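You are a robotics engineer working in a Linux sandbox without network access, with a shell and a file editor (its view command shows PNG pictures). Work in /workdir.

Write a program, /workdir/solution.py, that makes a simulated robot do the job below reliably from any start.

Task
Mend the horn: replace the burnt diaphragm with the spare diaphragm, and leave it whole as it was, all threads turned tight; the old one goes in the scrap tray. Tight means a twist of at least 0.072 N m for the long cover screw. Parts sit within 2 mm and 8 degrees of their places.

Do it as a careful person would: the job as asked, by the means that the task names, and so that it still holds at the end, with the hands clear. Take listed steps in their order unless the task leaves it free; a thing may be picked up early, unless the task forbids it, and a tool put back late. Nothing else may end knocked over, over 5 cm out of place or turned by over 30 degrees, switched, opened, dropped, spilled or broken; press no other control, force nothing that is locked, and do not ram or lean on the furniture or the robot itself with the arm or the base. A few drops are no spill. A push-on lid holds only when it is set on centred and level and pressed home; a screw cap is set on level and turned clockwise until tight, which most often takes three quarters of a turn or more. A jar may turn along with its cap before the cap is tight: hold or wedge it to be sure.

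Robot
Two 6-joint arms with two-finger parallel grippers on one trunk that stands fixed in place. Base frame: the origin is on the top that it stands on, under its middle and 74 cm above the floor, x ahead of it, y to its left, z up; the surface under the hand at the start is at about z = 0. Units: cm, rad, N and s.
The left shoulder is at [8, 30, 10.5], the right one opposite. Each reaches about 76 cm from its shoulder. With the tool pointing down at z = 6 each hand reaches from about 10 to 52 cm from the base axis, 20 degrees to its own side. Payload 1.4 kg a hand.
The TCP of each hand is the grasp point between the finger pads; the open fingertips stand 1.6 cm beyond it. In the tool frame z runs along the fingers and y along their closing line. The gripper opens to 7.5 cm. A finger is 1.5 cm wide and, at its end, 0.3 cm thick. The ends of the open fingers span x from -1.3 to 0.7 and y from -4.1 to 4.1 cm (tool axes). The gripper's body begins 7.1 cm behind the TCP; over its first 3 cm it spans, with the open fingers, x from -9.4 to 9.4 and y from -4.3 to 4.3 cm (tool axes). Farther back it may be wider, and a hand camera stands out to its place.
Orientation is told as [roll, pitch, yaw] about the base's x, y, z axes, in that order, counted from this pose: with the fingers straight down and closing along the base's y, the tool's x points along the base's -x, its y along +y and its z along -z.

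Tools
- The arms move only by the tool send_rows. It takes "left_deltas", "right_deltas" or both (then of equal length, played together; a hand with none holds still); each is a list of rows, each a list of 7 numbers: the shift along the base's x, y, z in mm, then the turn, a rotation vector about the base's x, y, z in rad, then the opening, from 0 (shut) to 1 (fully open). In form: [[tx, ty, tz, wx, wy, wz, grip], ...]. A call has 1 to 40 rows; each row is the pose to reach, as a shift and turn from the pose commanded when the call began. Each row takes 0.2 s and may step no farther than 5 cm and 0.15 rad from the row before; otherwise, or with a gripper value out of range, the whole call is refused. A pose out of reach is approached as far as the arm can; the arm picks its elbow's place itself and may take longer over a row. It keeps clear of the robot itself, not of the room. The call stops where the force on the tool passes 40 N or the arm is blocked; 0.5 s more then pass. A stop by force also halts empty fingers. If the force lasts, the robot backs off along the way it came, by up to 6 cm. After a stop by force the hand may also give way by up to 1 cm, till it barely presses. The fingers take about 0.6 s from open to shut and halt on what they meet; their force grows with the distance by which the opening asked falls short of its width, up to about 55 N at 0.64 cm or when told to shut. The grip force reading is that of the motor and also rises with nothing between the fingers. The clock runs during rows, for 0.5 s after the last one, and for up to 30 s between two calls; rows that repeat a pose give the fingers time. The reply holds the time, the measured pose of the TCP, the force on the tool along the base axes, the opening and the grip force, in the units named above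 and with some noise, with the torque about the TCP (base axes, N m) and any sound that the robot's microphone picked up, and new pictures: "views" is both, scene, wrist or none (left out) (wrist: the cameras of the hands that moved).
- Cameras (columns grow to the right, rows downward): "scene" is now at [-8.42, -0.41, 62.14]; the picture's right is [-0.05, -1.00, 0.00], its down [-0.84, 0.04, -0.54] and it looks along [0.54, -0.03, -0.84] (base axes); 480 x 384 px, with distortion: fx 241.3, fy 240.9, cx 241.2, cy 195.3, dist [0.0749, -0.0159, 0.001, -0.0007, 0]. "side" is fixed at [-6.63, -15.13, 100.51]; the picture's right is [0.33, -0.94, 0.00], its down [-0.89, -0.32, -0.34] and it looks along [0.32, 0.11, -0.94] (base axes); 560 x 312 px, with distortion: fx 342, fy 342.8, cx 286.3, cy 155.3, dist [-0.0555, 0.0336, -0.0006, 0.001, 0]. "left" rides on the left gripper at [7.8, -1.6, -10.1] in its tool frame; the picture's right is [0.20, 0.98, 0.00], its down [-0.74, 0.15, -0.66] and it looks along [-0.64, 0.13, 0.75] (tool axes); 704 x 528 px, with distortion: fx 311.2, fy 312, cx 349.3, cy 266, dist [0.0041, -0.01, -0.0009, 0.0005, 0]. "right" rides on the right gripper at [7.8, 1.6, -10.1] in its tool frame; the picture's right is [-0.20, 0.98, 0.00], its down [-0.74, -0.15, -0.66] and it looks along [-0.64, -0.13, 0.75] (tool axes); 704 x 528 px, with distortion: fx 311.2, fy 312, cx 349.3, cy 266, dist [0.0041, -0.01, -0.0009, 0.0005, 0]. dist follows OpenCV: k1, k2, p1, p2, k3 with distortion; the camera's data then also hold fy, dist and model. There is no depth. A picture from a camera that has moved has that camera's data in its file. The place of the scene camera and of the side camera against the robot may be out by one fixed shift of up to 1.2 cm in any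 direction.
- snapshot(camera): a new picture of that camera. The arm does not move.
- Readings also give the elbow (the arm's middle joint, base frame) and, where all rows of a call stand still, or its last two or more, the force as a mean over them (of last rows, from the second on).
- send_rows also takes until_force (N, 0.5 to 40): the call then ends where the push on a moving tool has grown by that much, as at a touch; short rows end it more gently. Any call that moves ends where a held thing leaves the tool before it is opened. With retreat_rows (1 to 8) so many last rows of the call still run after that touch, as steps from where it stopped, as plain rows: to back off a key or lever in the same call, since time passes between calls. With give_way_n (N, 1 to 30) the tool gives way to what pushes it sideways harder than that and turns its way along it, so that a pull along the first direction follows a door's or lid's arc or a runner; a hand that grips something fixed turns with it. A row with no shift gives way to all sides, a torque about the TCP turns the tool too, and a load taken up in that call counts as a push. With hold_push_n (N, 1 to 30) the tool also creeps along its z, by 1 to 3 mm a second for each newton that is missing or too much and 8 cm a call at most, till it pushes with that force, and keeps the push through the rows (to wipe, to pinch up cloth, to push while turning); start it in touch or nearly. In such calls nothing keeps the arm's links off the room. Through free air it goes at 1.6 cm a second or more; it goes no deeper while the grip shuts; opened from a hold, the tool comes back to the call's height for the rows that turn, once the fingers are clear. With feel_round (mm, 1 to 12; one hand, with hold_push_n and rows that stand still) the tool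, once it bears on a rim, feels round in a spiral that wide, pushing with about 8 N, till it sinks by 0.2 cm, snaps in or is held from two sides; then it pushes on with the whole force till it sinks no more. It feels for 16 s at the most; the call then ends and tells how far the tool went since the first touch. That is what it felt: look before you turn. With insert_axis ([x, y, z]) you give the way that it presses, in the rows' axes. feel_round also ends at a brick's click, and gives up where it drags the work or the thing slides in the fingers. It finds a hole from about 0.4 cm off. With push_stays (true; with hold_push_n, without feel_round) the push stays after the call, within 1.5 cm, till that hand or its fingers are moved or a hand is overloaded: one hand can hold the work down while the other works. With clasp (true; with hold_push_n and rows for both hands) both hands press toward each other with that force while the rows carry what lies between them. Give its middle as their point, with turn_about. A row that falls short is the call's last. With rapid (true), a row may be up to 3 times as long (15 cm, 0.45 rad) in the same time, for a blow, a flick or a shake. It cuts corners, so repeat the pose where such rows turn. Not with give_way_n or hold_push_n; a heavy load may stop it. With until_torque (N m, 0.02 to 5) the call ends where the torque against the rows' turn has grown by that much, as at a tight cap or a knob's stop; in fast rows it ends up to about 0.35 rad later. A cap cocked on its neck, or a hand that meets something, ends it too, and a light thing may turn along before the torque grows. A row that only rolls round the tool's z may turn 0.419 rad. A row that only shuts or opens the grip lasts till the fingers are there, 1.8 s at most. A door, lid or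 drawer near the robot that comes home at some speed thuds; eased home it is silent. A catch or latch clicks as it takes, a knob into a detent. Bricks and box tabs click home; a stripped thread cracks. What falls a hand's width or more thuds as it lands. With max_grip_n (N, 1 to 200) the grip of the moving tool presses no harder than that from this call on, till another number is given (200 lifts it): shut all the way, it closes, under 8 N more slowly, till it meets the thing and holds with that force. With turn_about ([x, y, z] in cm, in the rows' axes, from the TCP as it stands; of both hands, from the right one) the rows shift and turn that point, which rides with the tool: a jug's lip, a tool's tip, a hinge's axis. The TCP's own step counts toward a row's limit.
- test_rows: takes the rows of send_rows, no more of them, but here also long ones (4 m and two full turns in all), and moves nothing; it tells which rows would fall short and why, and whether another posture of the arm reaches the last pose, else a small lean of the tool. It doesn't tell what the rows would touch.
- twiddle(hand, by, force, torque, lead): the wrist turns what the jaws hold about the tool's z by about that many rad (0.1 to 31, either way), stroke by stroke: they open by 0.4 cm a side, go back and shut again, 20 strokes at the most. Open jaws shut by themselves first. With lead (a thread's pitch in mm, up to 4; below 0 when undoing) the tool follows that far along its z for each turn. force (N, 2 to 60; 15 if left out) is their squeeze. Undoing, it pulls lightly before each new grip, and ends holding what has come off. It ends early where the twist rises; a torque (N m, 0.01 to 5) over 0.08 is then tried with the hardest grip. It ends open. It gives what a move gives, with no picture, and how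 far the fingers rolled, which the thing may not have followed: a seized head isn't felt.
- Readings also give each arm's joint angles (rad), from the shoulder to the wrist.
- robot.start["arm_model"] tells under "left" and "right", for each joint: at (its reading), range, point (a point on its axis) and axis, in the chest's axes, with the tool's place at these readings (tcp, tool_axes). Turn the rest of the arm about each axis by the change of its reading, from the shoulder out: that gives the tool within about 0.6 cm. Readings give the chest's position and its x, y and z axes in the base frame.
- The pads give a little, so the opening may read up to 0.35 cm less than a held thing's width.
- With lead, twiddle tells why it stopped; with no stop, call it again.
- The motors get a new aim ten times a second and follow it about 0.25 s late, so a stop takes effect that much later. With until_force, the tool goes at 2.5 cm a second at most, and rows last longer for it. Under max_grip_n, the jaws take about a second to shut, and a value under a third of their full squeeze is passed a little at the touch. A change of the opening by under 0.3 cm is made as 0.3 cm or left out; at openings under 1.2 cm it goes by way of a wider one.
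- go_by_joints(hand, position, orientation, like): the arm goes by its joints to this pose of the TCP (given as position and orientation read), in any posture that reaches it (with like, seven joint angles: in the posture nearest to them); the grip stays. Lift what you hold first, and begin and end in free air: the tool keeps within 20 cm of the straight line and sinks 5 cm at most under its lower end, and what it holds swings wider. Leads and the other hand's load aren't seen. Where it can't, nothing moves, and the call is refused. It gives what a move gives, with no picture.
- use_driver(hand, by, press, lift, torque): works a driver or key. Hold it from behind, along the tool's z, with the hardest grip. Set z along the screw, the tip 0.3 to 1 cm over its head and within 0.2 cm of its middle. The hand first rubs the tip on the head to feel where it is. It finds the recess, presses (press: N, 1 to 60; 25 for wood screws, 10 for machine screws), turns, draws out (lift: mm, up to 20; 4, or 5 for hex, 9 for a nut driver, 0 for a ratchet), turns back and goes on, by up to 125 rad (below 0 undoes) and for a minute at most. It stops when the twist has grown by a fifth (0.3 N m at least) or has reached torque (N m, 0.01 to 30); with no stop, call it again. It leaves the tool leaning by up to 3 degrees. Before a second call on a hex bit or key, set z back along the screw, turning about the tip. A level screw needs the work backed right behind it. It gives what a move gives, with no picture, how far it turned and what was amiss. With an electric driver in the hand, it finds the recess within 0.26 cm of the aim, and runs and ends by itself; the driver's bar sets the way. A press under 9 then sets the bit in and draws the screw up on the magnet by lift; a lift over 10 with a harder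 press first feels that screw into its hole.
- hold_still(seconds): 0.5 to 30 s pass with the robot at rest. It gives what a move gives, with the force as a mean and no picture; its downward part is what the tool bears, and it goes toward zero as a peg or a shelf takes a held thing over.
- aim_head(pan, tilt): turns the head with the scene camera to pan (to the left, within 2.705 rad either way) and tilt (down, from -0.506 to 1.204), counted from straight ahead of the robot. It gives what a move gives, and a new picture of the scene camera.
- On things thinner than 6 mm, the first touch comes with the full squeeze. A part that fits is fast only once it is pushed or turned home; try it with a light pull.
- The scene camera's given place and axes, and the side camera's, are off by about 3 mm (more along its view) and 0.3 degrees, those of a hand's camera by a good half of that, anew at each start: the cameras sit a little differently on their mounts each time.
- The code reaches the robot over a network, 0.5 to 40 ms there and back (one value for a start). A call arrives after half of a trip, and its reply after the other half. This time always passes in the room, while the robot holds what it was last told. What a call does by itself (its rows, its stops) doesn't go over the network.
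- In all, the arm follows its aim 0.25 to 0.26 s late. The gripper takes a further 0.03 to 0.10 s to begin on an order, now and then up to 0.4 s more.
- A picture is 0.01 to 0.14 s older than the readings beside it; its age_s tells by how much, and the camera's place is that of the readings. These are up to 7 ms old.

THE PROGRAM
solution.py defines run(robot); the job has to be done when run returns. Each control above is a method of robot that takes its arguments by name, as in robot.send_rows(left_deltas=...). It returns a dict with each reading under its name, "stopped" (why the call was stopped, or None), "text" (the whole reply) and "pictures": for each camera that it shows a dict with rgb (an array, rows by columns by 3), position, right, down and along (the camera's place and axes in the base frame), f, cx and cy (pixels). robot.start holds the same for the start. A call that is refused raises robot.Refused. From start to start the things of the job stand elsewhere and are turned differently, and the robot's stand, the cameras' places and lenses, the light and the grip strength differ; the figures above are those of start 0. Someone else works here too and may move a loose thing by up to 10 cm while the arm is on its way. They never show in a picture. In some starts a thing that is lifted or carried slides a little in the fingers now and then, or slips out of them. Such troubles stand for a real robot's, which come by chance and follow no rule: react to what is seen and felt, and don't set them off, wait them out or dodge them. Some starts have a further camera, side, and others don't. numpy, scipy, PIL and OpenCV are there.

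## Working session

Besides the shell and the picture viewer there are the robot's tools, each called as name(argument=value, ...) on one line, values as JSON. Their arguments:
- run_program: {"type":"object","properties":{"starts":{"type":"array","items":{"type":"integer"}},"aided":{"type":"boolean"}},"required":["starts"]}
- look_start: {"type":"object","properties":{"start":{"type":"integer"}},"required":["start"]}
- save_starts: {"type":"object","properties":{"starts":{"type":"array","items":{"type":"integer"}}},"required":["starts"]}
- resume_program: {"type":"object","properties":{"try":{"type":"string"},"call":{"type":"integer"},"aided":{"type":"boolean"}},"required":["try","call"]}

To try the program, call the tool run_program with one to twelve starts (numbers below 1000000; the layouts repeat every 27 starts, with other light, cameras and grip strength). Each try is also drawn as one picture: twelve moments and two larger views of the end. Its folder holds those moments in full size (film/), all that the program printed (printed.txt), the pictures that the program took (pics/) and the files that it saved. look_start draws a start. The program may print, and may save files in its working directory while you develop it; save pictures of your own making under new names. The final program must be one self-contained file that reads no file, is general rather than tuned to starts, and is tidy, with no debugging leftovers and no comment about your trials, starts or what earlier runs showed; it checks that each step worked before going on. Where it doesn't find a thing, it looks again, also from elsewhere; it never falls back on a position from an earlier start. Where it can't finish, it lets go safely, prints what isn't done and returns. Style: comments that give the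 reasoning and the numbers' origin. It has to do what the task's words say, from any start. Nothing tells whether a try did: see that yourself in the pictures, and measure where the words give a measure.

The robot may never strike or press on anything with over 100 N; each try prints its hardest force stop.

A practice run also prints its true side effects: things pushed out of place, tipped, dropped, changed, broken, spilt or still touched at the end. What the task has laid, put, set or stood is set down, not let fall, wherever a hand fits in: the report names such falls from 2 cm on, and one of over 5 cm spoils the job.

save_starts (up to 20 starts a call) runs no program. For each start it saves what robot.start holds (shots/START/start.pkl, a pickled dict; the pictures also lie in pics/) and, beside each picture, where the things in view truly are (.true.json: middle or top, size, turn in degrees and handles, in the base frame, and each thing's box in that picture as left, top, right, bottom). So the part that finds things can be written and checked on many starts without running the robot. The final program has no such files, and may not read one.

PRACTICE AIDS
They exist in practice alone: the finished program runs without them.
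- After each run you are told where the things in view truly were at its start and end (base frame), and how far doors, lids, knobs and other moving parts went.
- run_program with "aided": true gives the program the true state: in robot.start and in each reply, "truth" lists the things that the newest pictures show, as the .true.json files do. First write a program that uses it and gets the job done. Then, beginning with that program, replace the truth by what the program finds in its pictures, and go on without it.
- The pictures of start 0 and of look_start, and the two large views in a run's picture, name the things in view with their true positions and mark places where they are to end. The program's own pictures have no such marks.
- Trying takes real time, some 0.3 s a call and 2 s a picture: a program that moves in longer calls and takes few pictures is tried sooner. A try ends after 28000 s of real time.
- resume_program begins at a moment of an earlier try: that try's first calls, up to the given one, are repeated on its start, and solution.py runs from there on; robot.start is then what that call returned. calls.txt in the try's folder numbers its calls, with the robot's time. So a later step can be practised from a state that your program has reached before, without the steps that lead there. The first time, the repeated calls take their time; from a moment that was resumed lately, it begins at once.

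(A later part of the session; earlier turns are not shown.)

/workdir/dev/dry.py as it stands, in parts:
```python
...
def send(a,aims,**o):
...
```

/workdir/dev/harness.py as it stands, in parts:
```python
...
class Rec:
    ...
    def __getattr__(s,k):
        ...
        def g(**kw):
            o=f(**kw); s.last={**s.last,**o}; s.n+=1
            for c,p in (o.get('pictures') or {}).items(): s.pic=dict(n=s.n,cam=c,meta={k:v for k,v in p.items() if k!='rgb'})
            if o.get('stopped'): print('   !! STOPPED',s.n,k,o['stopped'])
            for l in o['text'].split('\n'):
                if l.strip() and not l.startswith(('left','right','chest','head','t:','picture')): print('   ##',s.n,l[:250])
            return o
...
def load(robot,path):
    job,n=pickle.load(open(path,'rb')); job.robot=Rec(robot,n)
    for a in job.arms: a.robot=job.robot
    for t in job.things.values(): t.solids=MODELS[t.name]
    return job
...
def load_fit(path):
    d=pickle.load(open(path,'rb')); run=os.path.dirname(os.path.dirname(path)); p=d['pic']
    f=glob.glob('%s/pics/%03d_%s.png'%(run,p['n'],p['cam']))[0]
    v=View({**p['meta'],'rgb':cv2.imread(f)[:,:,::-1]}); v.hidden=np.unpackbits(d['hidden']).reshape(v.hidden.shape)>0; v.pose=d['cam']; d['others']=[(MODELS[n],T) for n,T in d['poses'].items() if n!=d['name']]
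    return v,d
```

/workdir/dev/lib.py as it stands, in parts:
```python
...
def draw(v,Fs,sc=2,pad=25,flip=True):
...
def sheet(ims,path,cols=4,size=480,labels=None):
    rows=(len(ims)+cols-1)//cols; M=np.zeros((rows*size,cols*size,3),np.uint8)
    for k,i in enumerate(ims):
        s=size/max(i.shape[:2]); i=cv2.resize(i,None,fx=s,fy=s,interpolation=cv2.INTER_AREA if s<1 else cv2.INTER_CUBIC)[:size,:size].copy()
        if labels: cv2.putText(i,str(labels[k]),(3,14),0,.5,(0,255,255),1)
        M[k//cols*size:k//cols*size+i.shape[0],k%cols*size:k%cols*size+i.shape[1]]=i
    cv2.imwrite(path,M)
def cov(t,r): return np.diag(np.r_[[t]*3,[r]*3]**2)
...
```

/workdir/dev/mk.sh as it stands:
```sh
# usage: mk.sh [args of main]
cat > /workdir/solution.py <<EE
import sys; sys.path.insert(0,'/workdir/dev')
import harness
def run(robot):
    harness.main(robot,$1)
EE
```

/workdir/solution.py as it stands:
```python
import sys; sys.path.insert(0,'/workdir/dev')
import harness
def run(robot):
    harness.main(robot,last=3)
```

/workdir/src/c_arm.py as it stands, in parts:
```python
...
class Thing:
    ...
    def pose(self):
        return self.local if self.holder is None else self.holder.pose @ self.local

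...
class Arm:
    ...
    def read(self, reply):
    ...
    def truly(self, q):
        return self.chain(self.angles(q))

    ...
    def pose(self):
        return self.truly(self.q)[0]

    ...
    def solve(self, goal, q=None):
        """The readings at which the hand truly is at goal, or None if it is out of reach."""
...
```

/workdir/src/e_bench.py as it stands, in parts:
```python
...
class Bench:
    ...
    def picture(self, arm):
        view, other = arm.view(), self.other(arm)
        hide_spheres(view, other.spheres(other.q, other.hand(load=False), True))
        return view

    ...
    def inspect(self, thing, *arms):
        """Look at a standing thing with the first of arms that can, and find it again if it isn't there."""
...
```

```bash
cd /workdir && head -90 runs/023_start0/printed.txt | cut -c1-190; bash dev/mk.sh "'/workdir/runs/023_start0/s4.pkl',first=4"
```

```text
=== STEP 0 find the things call 0 t 0.0 real 0
= left.grip(1.50) None at [39.7  29.49 11.27] w 1.46 F [-0.3, -0.7, -0.1] calls 1
= left.grip(7.50) None at [23.67 30.27 27.87] w 7.51 F [1.1, 0.3, 0.0] calls 1
= right.grip(1.50) None at [ 39.91 -29.5   11.82] w 1.54 F [-0.2, -0.7, -0.5] calls 1
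= right.grip(7.50) None at [ 23.59 -30.23  27.84] w 7.51 F [-0.4, -0.3, 0.9] calls 1
> overview() #6 t15
= search(view, horn) True [37.84 -9.8   0.  ] yaw -1 ERR [ 0.4  2.  -0.5] mm yaw -1 tilt 0
= search(view, tool block) True [ 47.91 -44.26   0.  ] yaw -14 ERR [ 3.1 -0.6  0. ] mm yaw -1 tilt 0
= search(view, scrap tray) True [40.12 18.67  0.  ] yaw 1 ERR [13.2  6.7  0. ] mm yaw 1 tilt 0
= search(view, screw block) True [27.51  6.3   0.  ] yaw 0 
= search(view, pad) True [ 29.18 -28.3    0.  ] yaw -0 ERR [ 8.8 -3.   0. ] mm yaw -0 tilt 0
= search(view, bottle) True [ 23.59 -38.03   0.  ] yaw 10 ERR [ 2.9 -0.3  0. ] mm yaw 11 tilt 0
= search(view, spare diaphragm) True [ 18.2  -11.25   0.  ] yaw -100 ERR [0.  3.5 0. ] mm yaw -3 tilt 0
> inspect(horn, left) #9 t22
 . 12 l horn 0.99/188 step [ -1.3 -11.2   5.6  -2.4   0.7   3.4] sd [23.4 23.5 19.1  3.1  2.9  6.4] ERR [-0.1  3.  -0.5] mm yaw 2 tilt 0
> inspect(horn, right) #12 t34
 . 15 r horn 1.00/126 step [ 4.4 12.3  3.5  2.6 -1.6 -3.1] sd [21.1 19.  12.8  2.8  3.2  3.5] ERR [-6.5 -1.  -0.5] mm yaw 0 tilt 0
=== STEP 1 lay the spare diaphragm ready call 15 t 45.7 real 23
> inspect(spare diaphragm, right, left) #15 t46
 = search(view, spare diaphragm) True [ 17.38 -11.14   0.  ] yaw -97 ERR [-8.2  4.6 -0. ] mm yaw -0 tilt 0
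 . 17 r spare diaphragm 0.76/136 step [ 0.  -0.   1.9  0.  -0.   0. ] sd [13.4 12.8  7.   6.9  6.9  5.9] ERR [-8.8  3.9  1.1] mm yaw -0 tilt 0
=== STEP 2 take the driver call 17 t 50.1 real 27
> inspect(tool block, right) #17 t50
 . 19 r tool block 1.00/39 step [-10.5 -11.7  -0.3  -0.5  -0.    0.5] sd [12.7 14.1  3.5  0.5  0.6  5.9] ERR [-8.1 -6.1 -0. ] mm yaw -0 tilt 0
. 21 r tool block 1.00/74 step [-1.7  1.   1.9 -0.7  0.1  0.1] sd [3.9 2.1 4.5 0.6 0.7 0.4] ERR [-10.4  -7.4   0. ] mm yaw -2 tilt 0
. 21 r driver 0.94/179 step [ 1.1 -0.5 -0.5 -0.8  0.1 -0.1] sd [1.6 1.6 0.5 1.2 1.2 5.7] ERR [-7.4 -7.3 -0.1] mm tilt [-0.2  0.1]
. 23 r tool block 0.95/52 step [0.2 4.1 0.9 0.4 0.  0.1] sd [1.2 1.3 1.4 0.3 0.4 0.2] ERR [-8.  -2.2  0. ] mm yaw 0 tilt 0
. 23 r driver 0.94/170 step [ 0.1  0.4 -0.4 -0.   0.   0.3] sd [1.3 0.6 0.4 0.2 0.5 0.6] ERR [-5.4 -3.9 -0.3] mm tilt [-0.2  0.7]
. 25 r tool block 1.00/33 step [ 0.6 -0.7  1.  -0.1 -0.2 -0.1] sd [1.1 0.8 1.  0.3 0.3 0.2] ERR [-8.6 -2.4  0. ] mm yaw 0 tilt 0
. 25 r driver 0.97/174 step [-0.3 -0.2 -0.3 -0.  -0.  -0.1] sd [0.9 0.4 0.4 0.2 0.3 0.4] ERR [-6.7 -4.2 -0.4] mm tilt [-0.2  0.6]
= right.settle([ 43.53 -43.44  16.96], (0.15,0.15,0.15), 0.02) True at [ 43.5  -43.44  16.82] w 7.51 F [-2.0, 1.4, -1.0] calls 1
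= right.grip(0) None at [ 43.59 -43.52  16.91] w 4.16 F [-2.0, 0.3, 0.6] calls 1
. 28 r driver 1.00/109 step [ 0.1 -2.1  0.1 -0.5 -0.2 -0.1] sd [1.2 1.1 0.6 1.1 1.2 1.7] ERR [-7.1 -4.9 -0.3] mm tilt [-0.3  1.1]
X 28 r tool block 0.03/1 step [ 0.1  0.   0.   0.  -0.  -0. ] sd [0.7 0.4 0.3 0.3 0.2 0.2] ERR [-9.  -2.3  0. ] mm yaw 0 tilt 0
. 33 r driver 1.00/109 step [ 0.2 -0.2  0.1 -0.  -0.1  0.1] sd [0.9 0.4 0.3 0.2 0.4 0.4] ERR [-5.3 -4.   1. ] mm tilt [-0.4  0.9]
=== STEP 3 undo the cover screws call 33 t 77.6 real 51
> inspect(horn, left) #33 t78
 . 35 l horn 0.98/118 step [-1.5 -1.2  2.  -0.  -0.2 -0.3] sd [5.7 6.9 9.3 1.3 1.  0.4] ERR [-7.9  1.1 -0.5] mm yaw -0 tilt 0
> drive(2, 10.70, 11.10) #36 t89
 > aim_driver(2, 11.45, (0,0)) #36 t89
  . 38 r driver 0.98/120 step [ 1.6  0.1  0.2  0.  -0.6  0.1] sd [2.7 0.6 1.1 0.2 0.9 0.4] ERR [-3.6  2.9  0.9] mm tilt [-0.9 -0.9]
  . 40 l horn 0.98/208 step [-1.1  0.4 -2.7  0.3  0.2 -0.2] sd [4.8 4.1 4.3 0.7 1.  0.9] ERR [-7.9  0.8 -0.5] mm yaw -0 tilt 0
  . 40 l driver 0.92/94 step [-5.   1.4 -0.6  0.2  0.9 -0. ] sd [2.7 2.5 3.1 0.4 0.7 0.6] ERR [-7.9  2.   0.1] mm tilt [-0.  -0.6]
  . 43 l horn 0.97/214 step [ 2.4  0.5  4.2 -0.7 -0.2  0.3] sd [3.1 2.8 2.6 0.6 0.4 0.6] ERR [-7.1  0.7 -0.5] mm yaw -0 tilt 0
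  . 43 l driver 0.87/73 step [-0.6 -1.1  0.2 -0.3  0.4  0. ] sd [1.1 1.4 0.9 0.3 0.3 0.5] ERR [-6.8  0.7 -0.3] mm tilt [ 0.1 -0.4]
  = right.settle([ 35.79 -13.06  27.78], (0.05,0.05,0.25), 0.03, [12.13 -0.07 10.97]) True at [ 35.74 -13.02  27.81] w 4.16 F [2.0, 1.6, -0.9] calls 5
  . 49 l horn 0.98/214 step [-0.   0.   0.  -0.  -0.  -0.1] sd [0.4 0.3 0.3 0.2 0.2 0.2] ERR [-6.6  1.  -0.5] mm yaw -0 tilt 0
  . 49 l driver 0.90/70 step [ 0.5  0.1  0.4 -0.1  0.1  0.1] sd [0.5 0.8 0.5 0.2 0.2 0.4] ERR [-6.   0.1  0. ] mm tilt [ 0.4 -0.3]
 < aim_driver True
 > run_driver(2, 10.70) #49 t110
  = right.dip(-1.16, [12.14 -0.07 10.96]) 0.20 at [ 36.21 -12.76  26.75] w 4.16 F [0.3, 0.0, 0.4] calls 3
  p (2, 4, 4) tip [ 35.09 -13.59  10.37] F [-0.9, -0.1, -2.9] [0.08, -0.27, -0.04]
  . 54 l horn 0.98/214 step [-0.  0. -0. -0. -0. -0.] sd [0.3 0.3 0.3 0.1 0.1 0.2] ERR [-6.6  0.9 -0.5] mm yaw -0 tilt 0
  . 54 l driver 0.95/66 step [ 1.2 -0.   1.2  0.  -0.3  0.1] sd [1.7 1.  2.  0.2 0.4 0.4] ERR [-5.2  0.6 -0.1] mm tilt [ 0.3 -0.5]
  p (6, 6) tip [ 35.19 -13.42  10.49] F [0.5, 0.1, -0.7] [0.1, -0.15, 0.0]
  p (8, 8) tip [ 35.27 -13.46  10.45] F [-0.7, -0.2, 1.3] [0.1, -0.14, 0.02]
  p (10, 10) tip [ 35.31 -13.42  10.38] F [0.7, 0.4, 3.4] [0.11, -0.27, -0.04]
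  p (12, 12) tip [ 35.31 -13.38  10.43] F [-1.3, 0.0, 6.9] [-0.08, 0.15, -0.05]
  p (14, 14) tip [ 35.3  -13.39  10.55] F [1.0, 0.2, 10.7] [-0.09, 0.13, 0.0]
  p (14, 14) tip [ 35.19 -13.36  10.69] F [-1.9, -0.5, 7.8] [0.05, 0.08, -0.05]
  p (14, 14) tip [ 35.3  -13.36  10.7 ] F [-2.2, -0.9, 8.4] [-0.05, 0.12, -0.03]
  p (14, 14) tip [ 35.3  -13.38  10.7 ] F [-0.4, -0.9, 8.9] [-0.02, 0.01, 0.0]
  p (14, 14) tip [ 35.3  -13.38  10.7 ] F [-1.5, -1.1, 8.9] [-0.03, 0.04, -0.03]
  p (10, 7, 5, 5) tip [ 35.27 -13.53  10.75] F [-0.8, -1.1, -1.0] [0.03, -0.07, 0.04]
  . 65 l horn 0.98/214 step [-0.  0. -0. -0. -0. -0.] sd [0.3 0.2 0.3 0.1 0.1 0.2] ERR [-6.8  0.9 -0.5] mm yaw -0 tilt 0
  . 65 l driver 1.00/64 step [-0.4 -0.4  0.5 -0.  -0.1  0.1] sd [2.2 2.4 2.4 0.4 0.5 0.5] ERR [-5.4  0.2  0.1] mm tilt [ 0.4 -0.7]
  p (3, 0, 0) tip [ 35.15 -13.57  10.85] F [1.1, 0.8, -0.2] [-0.03, 0.09, 0.02]
  = right.dip(1.44, [12.14 -0.07 10.96]) -0.06 at [ 35.4  -13.36  28.64] w 4.16 F [1.5, 1.4, -0.9] calls 2
 < run_driver 10.82
> drive(0, 10.70, 11.10) #68 t129
 > aim_driver(0, 11.45, (0,0)) #68 t129
  . 70 r driver 0.97/107 step [ 1.1 -0.2  0.1 -0.1 -0.5 -0. ] sd [2.6 0.6 1.1 0.2 0.9 0.3] ERR [-4.5  0.1  0.5] mm tilt [-0.7 -0.8]
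  . 72 l horn 0.99/202 step [ 2.1  2.1 -0.4  0.   0.   0.3] sd [0.6 0.5 0.5 0.1 0.1 0.2] ERR [-6.8  1.1 -0.6] mm yaw -0 tilt 0
  . 72 l driver 1.00/72 step [-0.1 -0.3 -1.6 -0.1  0.6  0.1] sd [1.9 1.9 2.2 0.3 0.6 0.4] ERR [-4.8 -0.7 -1.2] mm tilt [-0.2 -0.5]
  . 75 l horn 0.97/204 step [-1.7 -0.8 -2.   0.2  0.2 -0.1] sd [2.5 2.  2.  0.3 0.4 0.4] ERR [-7.2  0.6 -0.6] mm yaw -1 tilt 0
  . 75 l driver 0.95/90 step [-1.7  2.3  0.1  0.2  0.1  0. ] sd [1.2 1.5 0.8 0.4 0.3 0.4] ERR [-7.3 -1.5 -0.5] mm tilt [ 0.2 -0.2]
  = right.settle([41.89 -9.61 27.75], (0.05,0.05,0.25), 0.03, [12.11 -0.09 10.98]) True at [41.96 -9.58 27.77] w 4.16 F [-0.1, -0.7, -3.2] calls 2
  . 78 l horn 0.99/204 step [ 0.1 -0.1 -0.2  0.   0.   0. ] sd [0.3 0.5 0.3 0.2 0.2 0.2] ERR [-7.4  0.5 -0.6] mm yaw -1 tilt 0
  . 78 l driver 0.94/87 step [-0.   0.1  0.2 -0.  -0.1 -0. ] sd [0.4 0.7 0.4 0.2 0.2 0.4] ERR [-6.8 -1.4 -0.4] mm tilt [ 0.1 -0.1]
 < aim_driver True
 > run_driver(0, 10.70) #78 t146
  = right.dip(-1.14, [12.11 -0.09 10.98]) -0.30 at [42.83 -9.12 26.48] w 4.16 F [-2.7, -0.4, -4.4] calls 3
  p (2, 4, 4) tip [41.93 -9.57 10.23] F [-3.0, -0.9, -1.4] [0.07, -0.04, -0.01]
  . 83 l horn 0.98/204 step [ 0.  -0.1 -0.1  0.   0.   0. ] sd [0.3 0.4 0.3 0.2 0.1 0.2] ERR [-7.4  0.5 -0.6] mm yaw -1 tilt 0
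  . 83 l driver 0.93/79 step [-1.3  0.4  0.4  0.1  0.1 -0. ] sd [1.  1.  1.3 0.3 0.3 0.4] ERR [-6.8 -0.8 -0.2] mm tilt [ 0.1 -0.8]
  p (3, 0, 0) tip [41.85 -9.59 10.25] F [-3.1, -2.1, -5.7] [0.08, -0.08, 0.0]
  = right.dip(2.02, [12.11 -0.09 10.98]) 0.03 at [42.13 -9.52 28.54] w 4.16 F [2.5, 2.4, -0.1] calls 2
 > aim_driver(0, 11.45, (0,0)) #86 t155
  . 88 r driver 0.99/109 step [ 0.8 -0.1  0.2 -0.  -0.4 -0. ] sd [2.6 0.6 1.1 0.2 0.9 0.3] ERR [-7.5  1.  -0.2] mm tilt [-0.1 -0.5]
  . 89 l horn 0.98/205 step [ 0. -0. -0. -0.  0.  0.] sd [0.2 0.3 0.3 0.2 0.1 0.2] ERR [-7.2  0.6 -0.6] mm yaw -1 tilt 0
```

resume_program(try="023_start0", call=155, aided=true)

```text
start 0: the program ran to its end; ended at 325 s after 60 calls; force stops 0; side effects: hn drivers power is still touched; picture: runs/024_start0/film.png
truly, at the start (base frame, cm): spare diaphragm middle [18.2, -11.6, 0.8], turned 173.0 degrees; blue driver cover middle [38.2, -10.0, 9.8], turned -90.0 degrees; scrap top [38.8, 18.0, 0.4], turned -90.0 degrees; way bar (green end pushed in: it drives in; red: o middle [43.6, -42.7, 10.8], slid to -0.5 (shut -0.5, open 0.5); electric cross screwdriver middle [43.6, -43.1, 15.9], turned -13.0 degrees; electric cross screwdriver shaft middle [43.5, -43.2, 5.5], turned to 0.1 degrees (shut 0.0, open 360.0); scrap tray middle [38.8, 18.0, 1.5], turned -90.0 degrees; pink packing pad middle [28.3, -28.0, 0.4], turned -90.0 degrees; tool block middle [47.6, -44.2, 3.5], turned -13.0 degrees; cross screwdriver middle [51.6, -45.1, 10.1], turned -13.0 degrees; spirit bottle middle [23.3, -38.0, 4.1], turned -91.0 degrees; speaker horn middle [37.8, -10.0, 4.2], turned -90.0 degrees; leaflet middle [58.5, -14.1, 13.3], turned -89.0 degrees; screw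 block middle [26.8, 6.0, 1.3], turned -90.0 degrees
truly, at the end (base frame, cm): spare diaphragm middle [18.2, -11.6, 0.8], turned 173.0 degrees; blue driver cover middle [38.2, -10.0, 9.8], turned -90.0 degrees; long cover screw middle [41.9, -10.0, 9.4], turned 83.0 degrees; long cover screw middle [35.8, -6.4, 9.4], turned 26.0 degrees; long cover screw middle [35.8, -13.6, 9.4], turned -131.0 degrees; scrap top [38.8, 18.0, 0.4], turned -90.0 degrees; electric cross screwdriver middle [25.8, -33.0, 29.5], turned -8.0 degrees; way bar (green end pushed in: it drives in; red: o middle [26.0, -32.4, 24.4], slid to -0.5 (shut -0.5, open 0.5); electric cross screwdriver shaft middle [26.0, -32.9, 19.1], turned to 12947.2 degrees (shut 0.0, open 360.0); speaker horn middle [37.8, -10.0, 4.2], turned -90.0 degrees; screw block middle [26.8, 6.0, 1.3], turned -90.0 degrees; scrap tray middle [38.8, 18.0, 1.5], turned -90.0 degrees; spirit bottle middle [23.3, -38.0, 4.1], turned -91.0 degrees; leaflet middle [58.5, -14.1, 13.3], turned -89.0 degrees; pink packing pad middle [28.3, -28.0, 0.4], turned -90.0 degrees; cross screwdriver middle [51.6, -45.1, 10.1], turned -13.0 degrees
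truly, parts that move: way bar (green end pushed in: it drives in; red: o slides from -5 (shut) to 5 (open) mm: -5 at the start, -5 to -5 on the way, -5 at the end; electric cross screwdriver shaft turns from 0 (shut) to 360 (open) degrees: 0.1 at the start, 0.1 to 12947.2 on the way, 12947.2 at the end
rn 0.99/195 step [-0.2  0.   0.1  0.   0.  -0. ] sd [0.9 1.1 2.  0.2 0.2 0.1] ERR [-6.9  0.1 -0.6] mm yaw -0 tilt 0
> park_part(cover) #191 t290
 = waiting_place(cover, (left)) (left,[-0.42  0.53  4.44],[31.48 35.18  0.  ]) 
 > pick(left, cover, [-0.42  0.53  4.44]) #191 t290
  = left.grip(5.40) None at [36.5  -9.24 17.37] w 5.40 F [-3.1, 2.4, -3.0] calls 1
  X 194 l horn 0.71/15 step [-0.5  1.5 -1.   0.1  0.1 -0. ] sd [0.7 0.8 1.4 0.2 0.2 0.1] ERR [-6.9  0.1 -0.6] mm yaw -0 tilt 0
  X 194 l cover 0.25/22 step [ 0.6  0.4  0.7 -0.  -0.   0. ] sd [0.6 0.7 1.4 0.2 0.2 0.3] ERR [-5.9  0.1 -0. ] mm yaw -0 tilt 0
  = left.dip(3) -0.12 at [36.39 -9.01 21.11] w 5.40 F [1.0, -0.8, -0.1] calls 3
 < pick False
< park_part False
> inspect(horn, left) #197 t299
 . 199 l horn 0.99/192 step [0.4 0.1 0.  0.  0.  0. ] sd [0.9 1.1 2.  0.2 0.2 0.1] ERR [-6.9  0.1 -0.6] mm yaw -0 tilt 0
> park_part(cover) #199 t302
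 = waiting_place(cover, (left)) (left,[-0.42  0.53  4.44],[31.48 35.18  0.  ]) 
 > pick(left, cover, [-0.42  0.53  4.44]) #199 t302
  = left.grip(5.40) None at [36.66 -9.28 17.36] w 5.40 F [-2.8, 3.0, -1.9] calls 1
  X 202 l horn 0.00/0 step [-0.  0.  0.  0. -0. -0.] sd [0.7 0.8 1.4 0.2 0.2 0.1] ERR [-6.9  0.1 -0.6] mm yaw -0 tilt 0
  X 202 l cover 0.12/10 step [-0.1  0.2 -0.5  0.   0.   0. ] sd [0.6 0.7 1.4 0.2 0.2 0.3] ERR [-5.9  0.1 -0. ] mm yaw -0 tilt 0
  = left.dip(3) 0.06 at [36.49 -9.03 20.58] w 5.40 F [1.1, -1.9, 0.7] calls 3
 < pick False
< park_part False
> inspect(horn, left) #205 t310
 . 207 l horn 0.99/193 step [ 0.1  0.3 -0.1  0.   0.  -0. ] sd [0.9 1.1 2.  0.2 0.2 0.1] ERR [-6.9  0.1 -0.6] mm yaw -0 tilt 0
> park_part(cover) #207 t313
 = waiting_place(cover, (left)) (left,[-0.42  0.53  4.44],[31.48 35.18  0.  ]) 
 > pick(left, cover, [-0.42  0.53  4.44]) #207 t313
  = left.grip(5.40) None at [36.6  -9.33 17.55] w 5.40 F [-3.3, 3.1, -2.9] calls 1
  X 210 l horn 0.00/0 step [ 0.  0.  0.  0. -0. -0.] sd [0.7 0.8 1.4 0.2 0.2 0.1] ERR [-6.9  0.1 -0.6] mm yaw -0 tilt 0
  X 210 l cover 0.12/10 step [-0.   0.2 -0.5  0.   0.   0. ] sd [0.6 0.7 1.4 0.2 0.2 0.3] ERR [-5.9  0.1 -0. ] mm yaw -0 tilt 0
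  = left.dip(3) 0.01 at [36.39 -8.98 20.85] w 5.40 F [1.7, -1.9, 0.2] calls 3
 < pick False
< park_part False
> inspect(horn, left) #213 t322
 . 215 l horn 0.99/196 step [ 0.2  0.2 -0.  -0.   0.  -0. ] sd [0.9 1.1 2.  0.2 0.2 0.1] ERR [-6.9  0.1 -0.6] mm yaw -0 tilt 0
FAILED take off the cover GiveUp('the cover could not be moved')
['main', 'open_horn', 'persist']
```

```bash
cd /workdir; head -24 runs/024_start0/printed.txt | cut -c1-190; cat > dev/sh.py <<'E'
from lib import *
# usage: sh.py run pattern... : sheet of fit overlays
run=glob.glob('/workdir/runs/%03d_*'%int(sys.argv[1]))[0]; fs=[f for p in sys.argv[2:] for f in sorted(glob.glob(f'{run}/fits/{p}*.jpg'))]
c=min(len(fs),4 if len(fs)>6 else 3)
sheet([cv2.imread(f) for f in fs],'/workdir/v/a.png',c,1600//max(c,2),[os.path.basename(f) for f in fs])
E
cd dev; python sh.py 24 15 16 194 199
```

```text
=== STEP 4 take off the cover call 155 t 236.8 real 0
> park_part(cover) #155 t237
 = waiting_place(cover, (left)) (left,[-0.42  0.53  4.44],[31.48 35.18  0.  ]) 
 > pick(left, cover, [-0.42  0.53  4.44]) #155 t237
  = left.grip(5.40) None at [36.69 -9.31 17.53] w 5.40 F [1.2, 0.1, 1.1] calls 1
  . 158 l horn 1.00/25 step [ 0.3 -2.2  1.6 -0.3 -0.1 -0.1] sd [2.  1.9 1.6 0.3 0.3 0.3] ERR [-6.7  0.4 -0.6] mm yaw -0 tilt 0
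  . 158 l cover 0.63/53 step [ 0.3 -0.   1.5 -0.2 -0.1 -0. ] sd [0.6 0.5 0.9 0.3 0.3 0.6] ERR [-5.9  0.2 -0.1] mm yaw -1 tilt 0
  . 160 l horn 0.99/91 step [-0.4 -0.1 -0.4  0.1  0.  -0.1] sd [0.4 0.4 0.7 0.2 0.2 0.3] ERR [-6.8  0.1 -0.6] mm yaw -0 tilt 0
  X 160 l cover 0.28/31 step [-0.4 -0.1 -0.2  0.  -0.  -0.1] sd [0.4 0.4 0.4 0.2 0.2 0.4] ERR [-5.8  0.1 -0. ] mm yaw -0 tilt 0
  = left.dip(3) 0.02 at [36.14 -8.72 16.6 ] w 5.40 F [2.5, -3.0, 0.5] calls 3
 < pick False
< park_part False
> inspect(horn, left) #163 t249
 . 165 l horn 0.99/195 step [-0.7  1.  -0.9  0.2  0.1 -0. ] sd [0.8 0.9 1.6 0.2 0.2 0.2] ERR [-6.8  0.  -0.6] mm yaw -0 tilt 0
> park_part(cover) #165 t252
 = waiting_place(cover, (left)) (left,[-0.42  0.53  4.44],[31.48 35.18  0.  ]) 
 > pick(left, cover, [-0.42  0.53  4.44]) #165 t252
  = left.grip(5.40) None at [36.41 -9.3  17.24] w 5.40 F [-2.9, 2.8, -1.2] calls 1
  . 168 l horn 0.97/32 step [ 0.5 -0.6  0.6 -0.1 -0.1 -0. ] sd [0.7 0.8 1.4 0.2 0.2 0.2] ERR [-6.9  0.1 -0.6] mm yaw -0 tilt 0
  . 168 l cover 0.65/60 step [ 0.   0.1  0.2 -0.1 -0.  -0. ] sd [0.4 0.4 0.7 0.2 0.2 0.4] ERR [-6.   0.1 -0. ] mm yaw -0 tilt 0
  X 170 l horn 0.06/5 step [ 0.1  0.   0.1 -0.  -0.  -0. ] sd [0.3 0.3 0.6 0.1 0.1 0.2] ERR [-6.9  0.1 -0.6] mm yaw -0 tilt 0
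  X 170 l cover 0.06/7 step [ 0.1  0.   0.3 -0.  -0.   0. ] sd [0.3 0.3 0.6 0.2 0.2 0.3] ERR [-6.   0.1 -0. ] mm yaw -0 tilt 0
  = left.dip(3) 0.05 at [36.27 -8.95 16.81] w 5.40 F [2.4, -3.1, -0.1] calls 3
 < pick False
```

View /workdir/v/a.png

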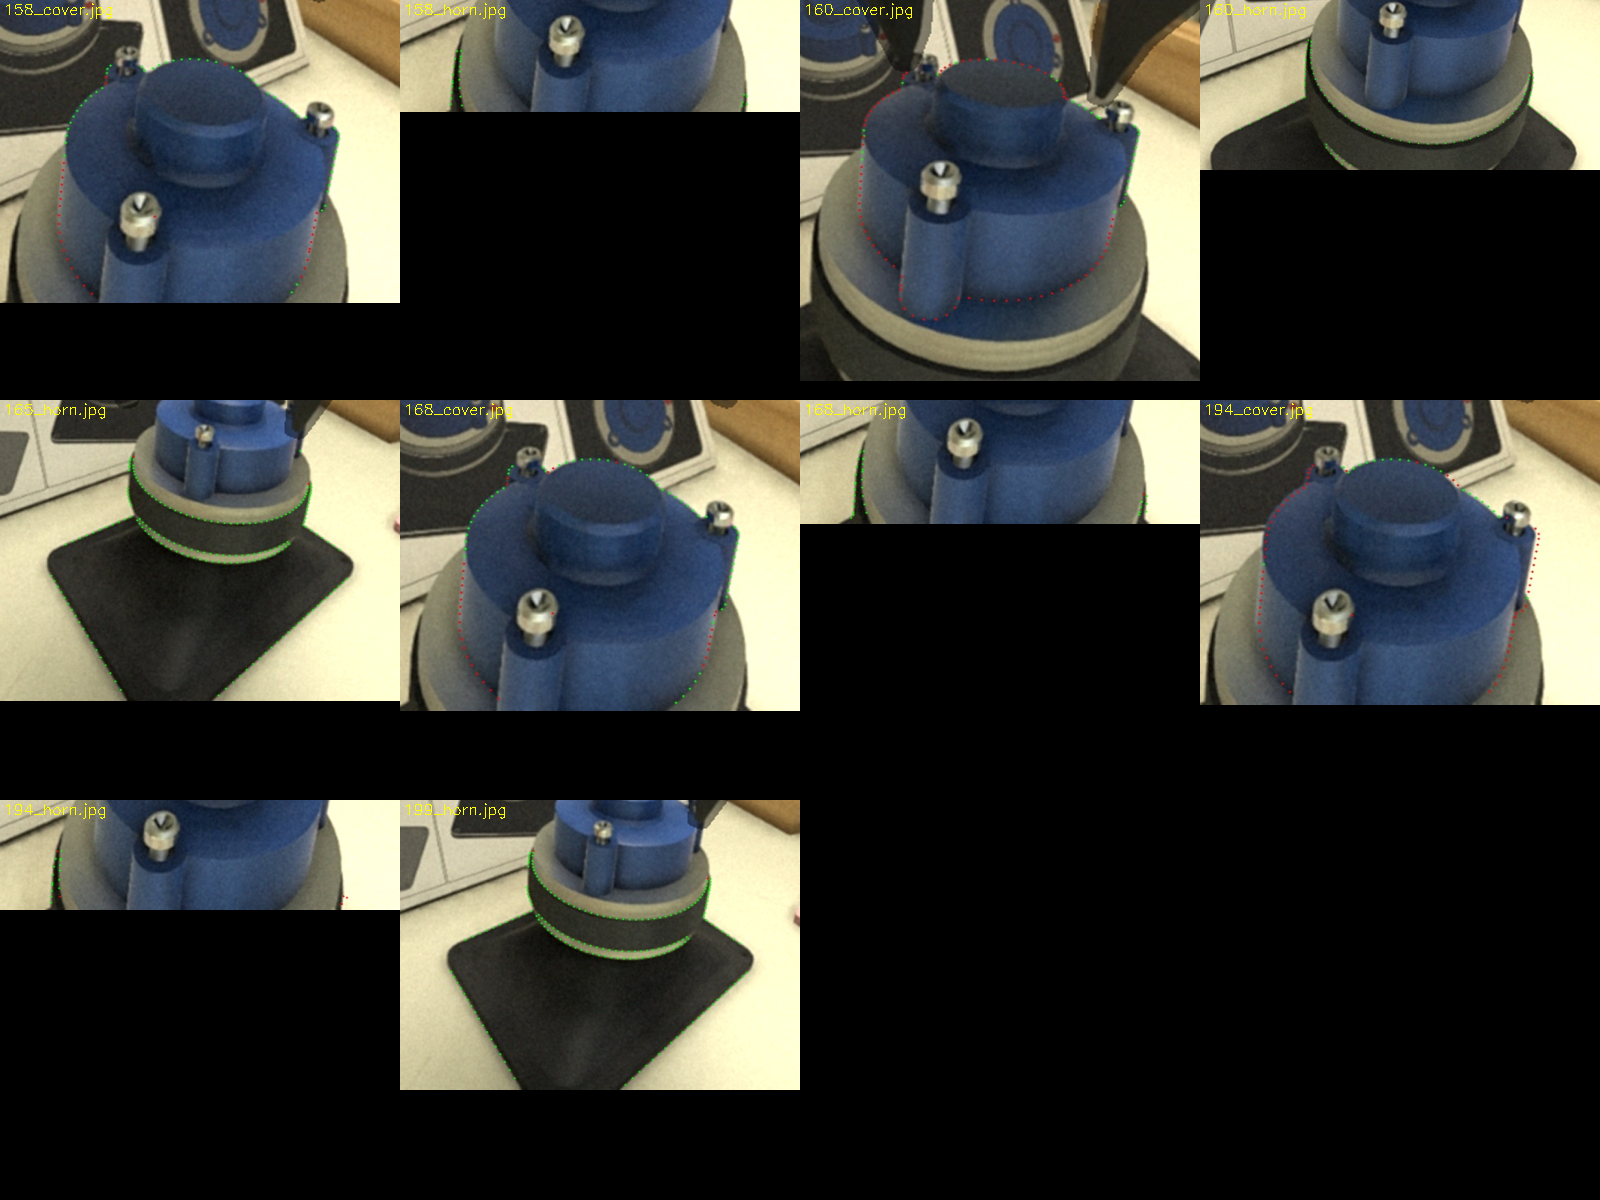

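```bash
cd /workdir/dev && cat > t25.py <<'E'
from harness import *
ims=[];lab=[]
for tag in sys.argv[2:]:
    run=glob.glob('/workdir/runs/%03d_*'%int(sys.argv[1]))[0]
    v,d=load_fit(f'{run}/fits/{tag}.pkl'); S=MODELS[d['name']]
    for extra in (0,1):
        F=Fit(v,S,d['guess'],d['doubt']+extra*cov(.2,.01),d['others'])
        print(tag,extra,F.share,F.count,gap(d['guess'],F.pose)*[10,10,10,57,57,57],v.pose[:3,3],d['pic']['meta'].get('age_s'))
        ims.append(draw(v,F,sc=2,pad=120)); lab.append(tag+' %d'%extra)
sheet(ims,'/workdir/v/a.png',4,450,lab)
E
python t25.py 24 170_horn 170_cover 202_horn 202_cover 194_cover 160_cover; grep -E "^(15[6-9]|16[0-9]|170|20[0-2]) " ../runs/024_start0/calls.txt
```

```text
156 240.0 s send_rows
157 241.4 s send_rows
158 242.1 s send_rows
159 244.5 s send_rows
160 245.2 s send_rows
161 247.5 s send_rows
162 248.5 s send_rows
163 249.4 s send_rows
164 251.5 s send_rows
165 252.3 s send_rows
166 254.6 s send_rows
167 255.7 s send_rows
168 256.4 s send_rows
169 258.8 s send_rows
170 259.5 s send_rows
200 304.1 s send_rows
201 305.2 s send_rows
202 306.0 s send_rowsTraceback (most recent call last):
  File "/workdir/dev/t25.py", line 5, in <module>
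    v,d=load_fit(f'{run}/fits/{tag}.pkl'); S=MODELS[d['name']]
        ~~~~~~~~^^^^^^^^^^^^^^^^^^^^^^^^^
  File "/workdir/dev/harness.py", line 103, in load_fit
    f=glob.glob('%s/pics/%03d_%s.png'%(run,p['n'],p['cam']))[0]
      ~~~~~~~~~~~~~~~~~~~~~~~~~~~~~~~~~~~~~~~~~~~~~~~~~~~~~~^^^
IndexError: list index out of range
```

View /workdir/v/a.png

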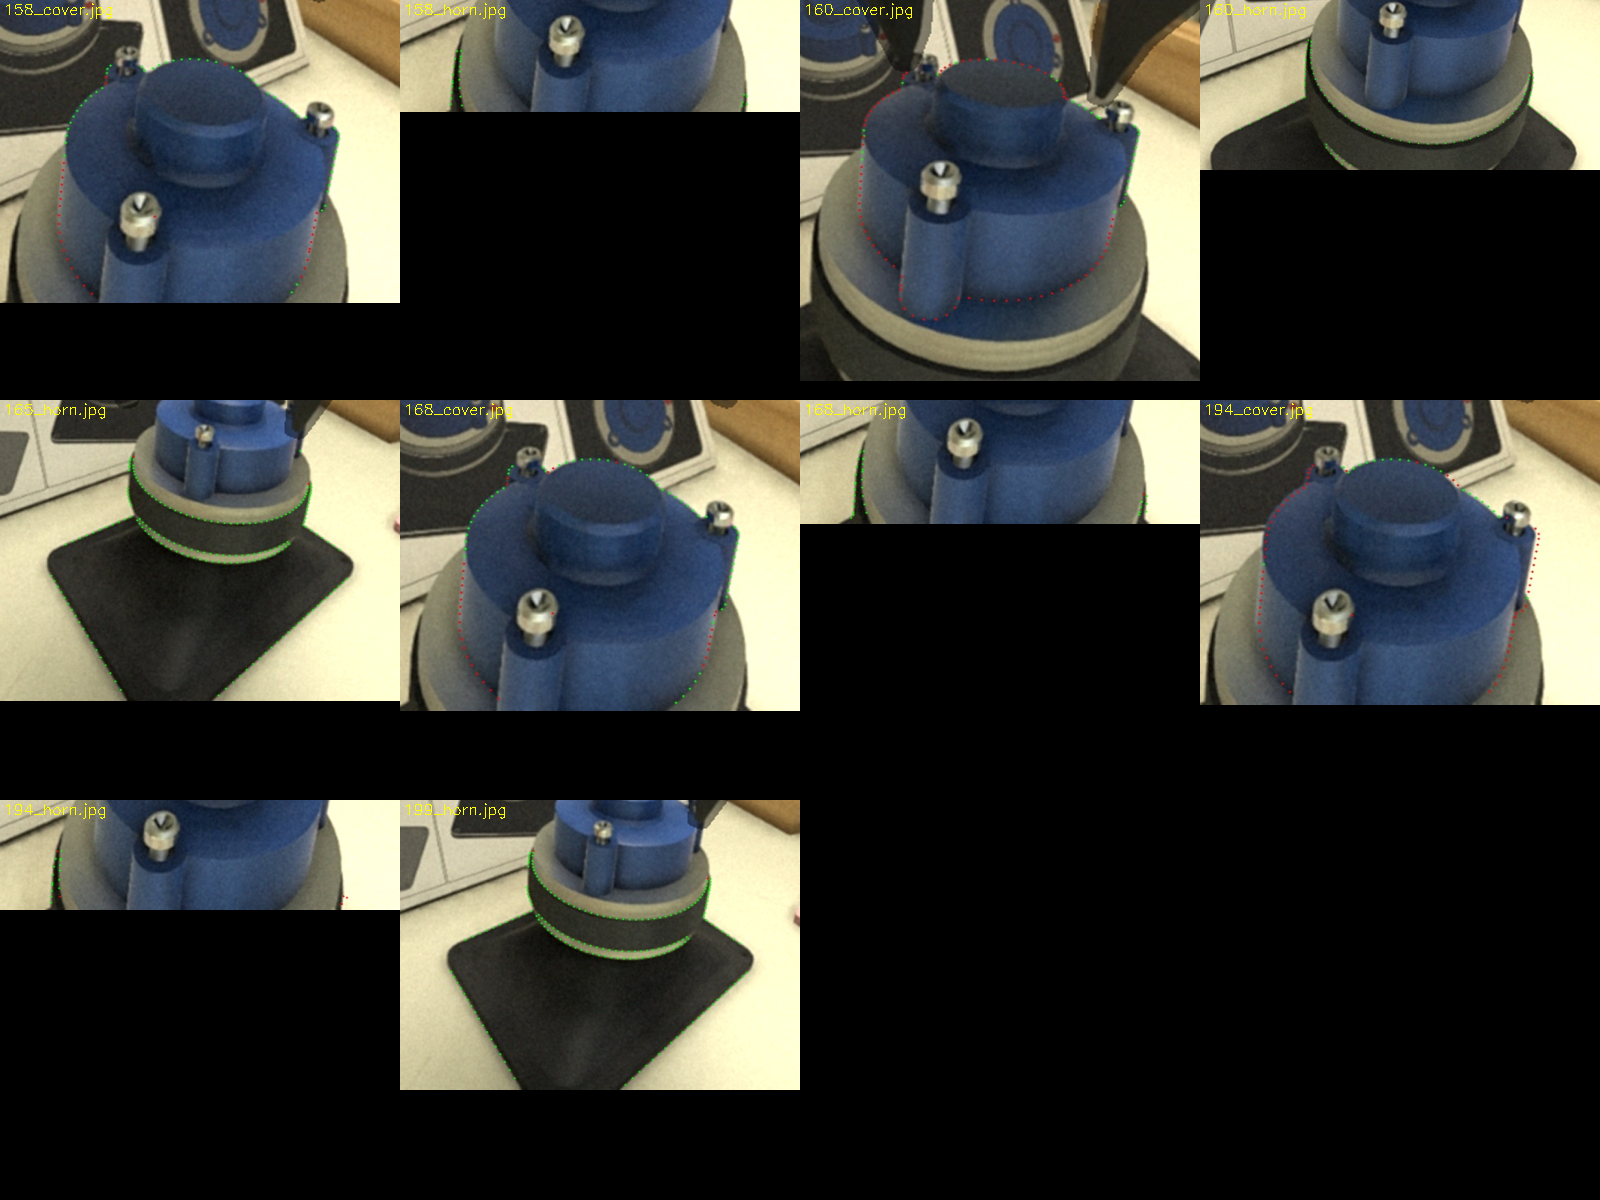

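```bash
cd /workdir; ls runs/024_start0/pics | grep png | tr '\n' ' '; echo; ls runs/023_start0/pics | grep png | head -20| tr '\n' ' '; echo; ls runs/024_start0/fits | grep pkl | tr '\n' ' '
```

```text
188_left.png 190_left.png 196_left.png 199_left.png 201_left.png 207_left.png 210_left.png 216_left.png 219_left.png 224_left.png 228_left.png 233_left.png 236_left.png 242_left.png 245_left.png 250_left.png 
000_left.png 000_right.png 000_scene.png 000_side.png 012_scene.png 016_left.png 020_right.png 023_right.png 026_right.png 028_right.png 031_right.png 033_right.png 037_right.png 043_right.png 046_left.png 050_right.png 052_left.png 056_left.png 063_left.png 069_left.png 
158_cover.pkl 158_horn.pkl 160_cover.pkl 160_horn.pkl 165_horn.pkl 168_cover.pkl 168_horn.pkl 170_cover.pkl 170_horn.pkl 175_horn.pkl 178_cover.pkl 178_horn.pkl 183_horn.pkl 186_cover.pkl 186_horn.pkl 191_horn.pkl 194_cover.pkl 194_horn.pkl 199_horn.pkl 202_cover.pkl 202_horn.pkl 207_horn.pkl 210_cover.pkl 210_horn.pkl 215_horn.pkl 
```

```bash
cd /workdir/dev && python - <<'E'
s=open('harness.py').read()
s=s.replace("s.pic=dict(n=s.n,cam=c,","s.pic=dict(n=s.n,k=s.pic.get('k',-1)+1,cam=c,")
s=s.replace("""    f=glob.glob('%s/pics/%03d_%s.png'%(run,p['n'],p['cam']))[0]
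""","""    k=p['k'] if 'k' in p else sorted({int(os.path.basename(x)[:3]) for x in glob.glob(run+'/fits/*.pkl')}).index(p['n'])
    f=sorted((x for x in glob.glob(run+'/pics/*.png') if not os.path.basename(x).startswith('000')),key=lambda x:int(os.path.basename(x).split('_')[0]))[k]
""")
open('harness.py','w').write(s)
E
python t25.py 24 170_horn 170_cover 202_horn 202_cover 194_cover 160_cover
```

```text
170_horn 0 0.06097560975609756 5 [ 0.1   0.01  0.12 -0.   -0.01 -0.02] [28.18 -0.65 17.55] 0.039
170_horn 1 0.9875 79 [ 1.59  1.12 -0.28 -0.08  0.15 -0.14] [28.18 -0.65 17.55] 0.039
170_cover 0 0.06422018348623854 7 [ 0.09  0.03  0.32 -0.03 -0.    0.  ] [28.18 -0.65 17.55] 0.039
170_cover 1 0.3780487804878049 31 [ 1.59  1.15 -0.68 -0.22  0.03  0.1 ] [28.18 -0.65 17.55] 0.039
202_horn 0 0.0 0 [-0.  0.  0.  0. -0. -0.] [28.07 -0.51 19.81] 0.052
202_horn 1 1.0 23 [ 1.88  1.08 -0.22 -0.13  0.1   0.  ] [28.07 -0.51 19.81] 0.052
202_cover 0 0.12345679012345678 10 [-0.06  0.19 -0.49  0.04  0.04  0.02] [28.07 -0.51 19.81] 0.052
202_cover 1 0.6781609195402298 59 [ 1.91  1.32  0.45 -0.14  0.02  0.11] [28.07 -0.51 19.81] 0.052
194_cover 0 0.25 22 [ 0.58  0.44  0.74 -0.04 -0.03  0.01] [27.9  -0.5  19.85] 0.049
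194_cover 1 0.6477272727272727 57 [ 1.69  0.75  0.49 -0.23 -0.02  0.16] [27.9  -0.5  19.85] 0.049
160_cover 0 0.2767857142857143 31 [-0.35 -0.08 -0.21  0.04 -0.05 -0.11] [28.03 -0.49 17.33] 0.028
160_cover 1 0.36363636363636365 32 [-0.42 -0.14 -0.37 -0.09 -0.1  -0.04] [28.03 -0.49 17.33] 0.028
```

View /workdir/v/a.png

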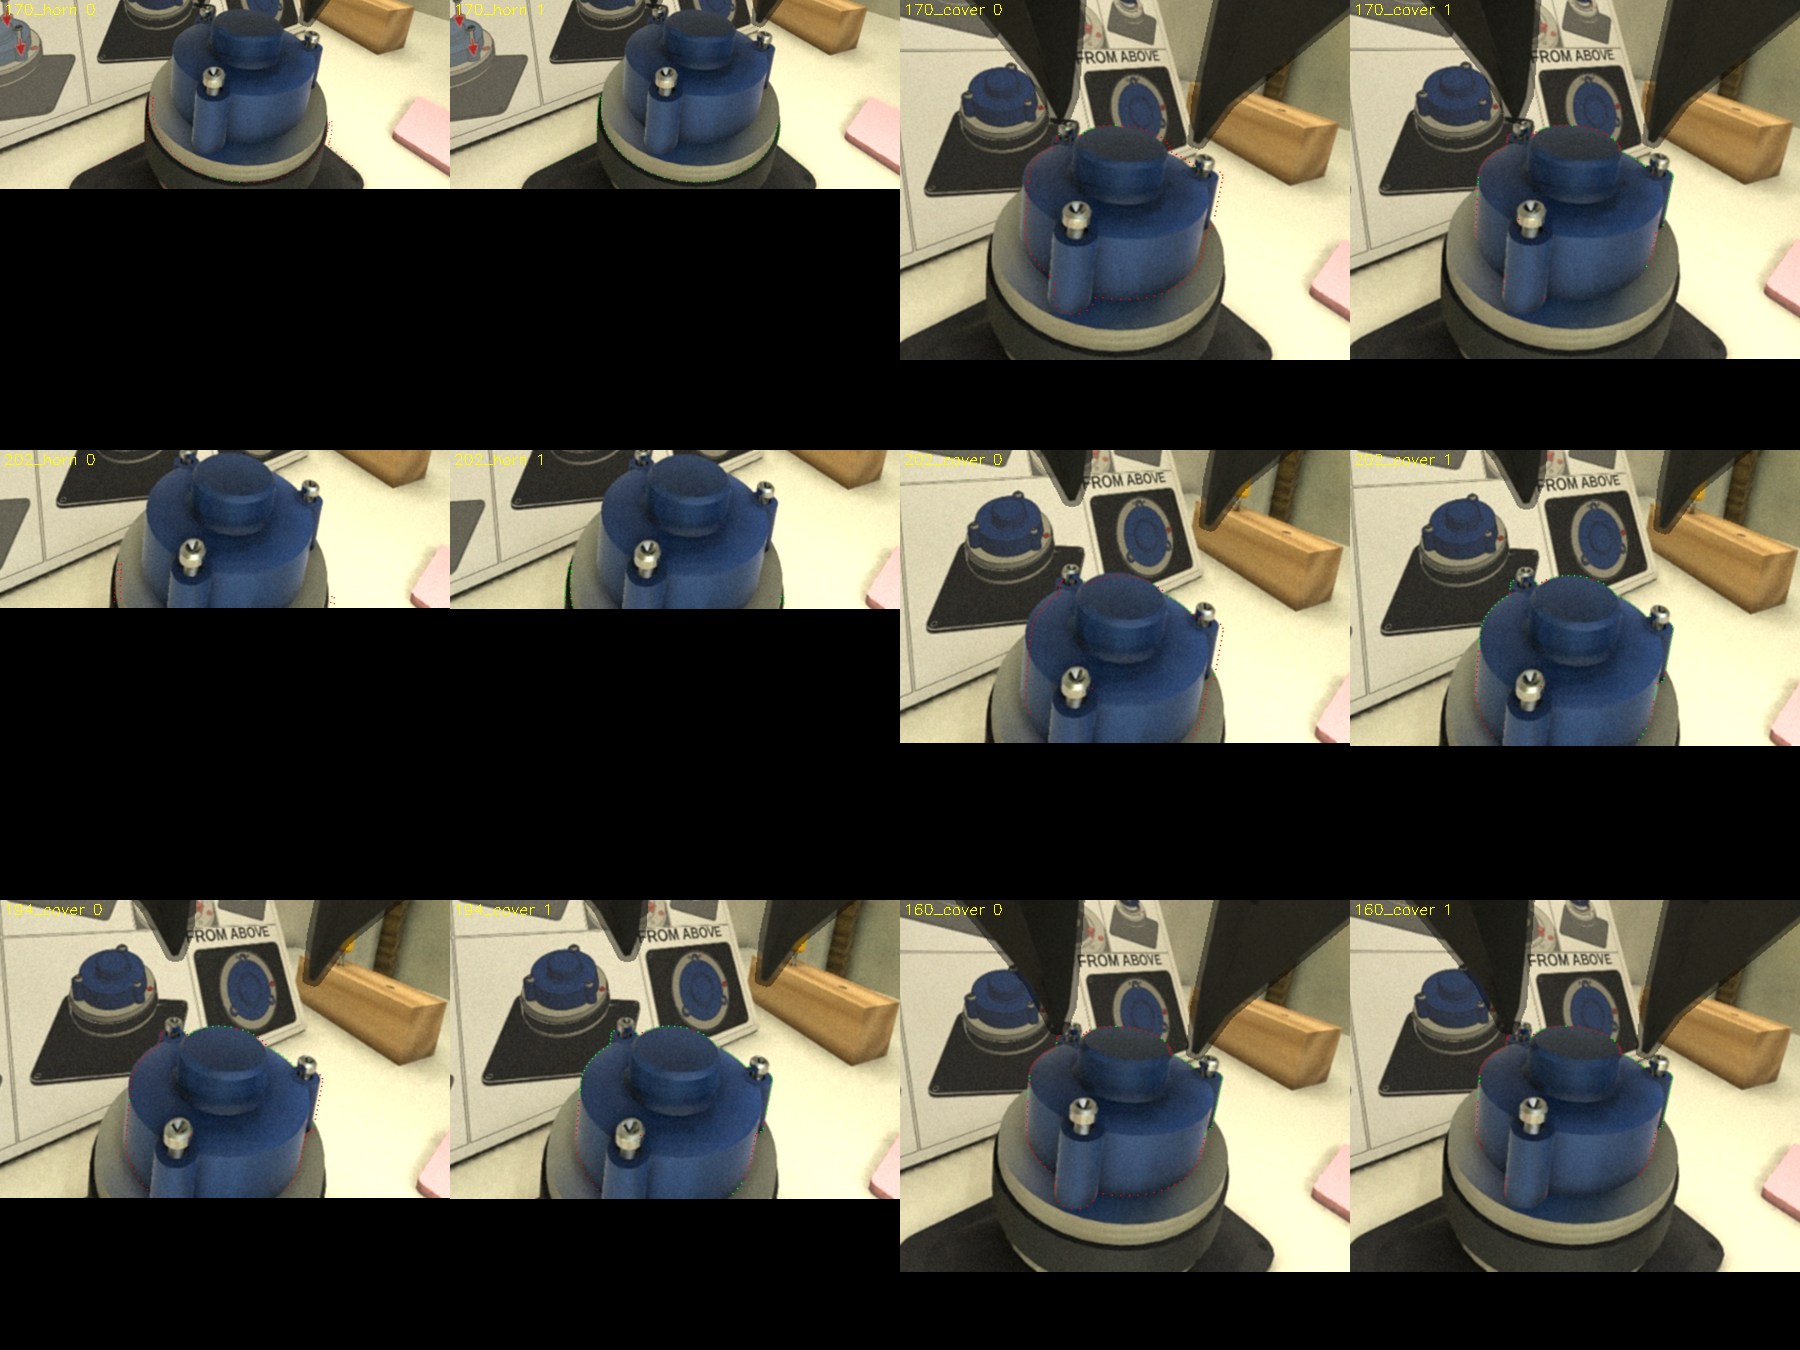

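```bash
cd /workdir && cat > solution.py <<'E'
import sys; sys.path.insert(0,'/workdir/dev')
from harness import *
def run(robot):
    j=load(robot,'/workdir/runs/023_start0/s4.pkl'); L=j.left
    j.inspect(j.horn,L); q0=L.q.copy(); out=[]
    def shot(tag):
        v=j.picture(L); cam=inv(L.pose@L.mount)
        F=Fit(v,j.horn.solids,cam@j.horn.pose,cov(.4,.02),[(j.cover.solids,cam@j.cover.pose)])
        hand=j.horn.pose@inv(F.pose)@inv(L.mount); T,J=L.truly(L.q)
        out.append((tag,L.q.copy(),hand,F.doubt,F.pose))
        print(tag,'%.2f'%F.share,'dq',((L.q-q0)*1e3).round(1),'joint err mrad',(np.linalg.solve(J,gap(T,hand))*1e3).round(1),'seen',gap(cam@j.horn.pose,F.pose)*[10,10,10,1e3,1e3,1e3])
    for k in range(6):
        e=np.eye(6)[k]
        for d in (.05,-.05,.05):
            L.send([L.aim+e*d*x for x in (.5,1,1,1,.5,0,0,0)]); shot((k,d))
    e=np.eye(6)[0]
    for i in range(8):
        L.send([L.aim+e*.003]*2); shot((0,'step'))
    pickle.dump(out,open('bl.pkl','wb'))
E
```

```text
(no output)
```

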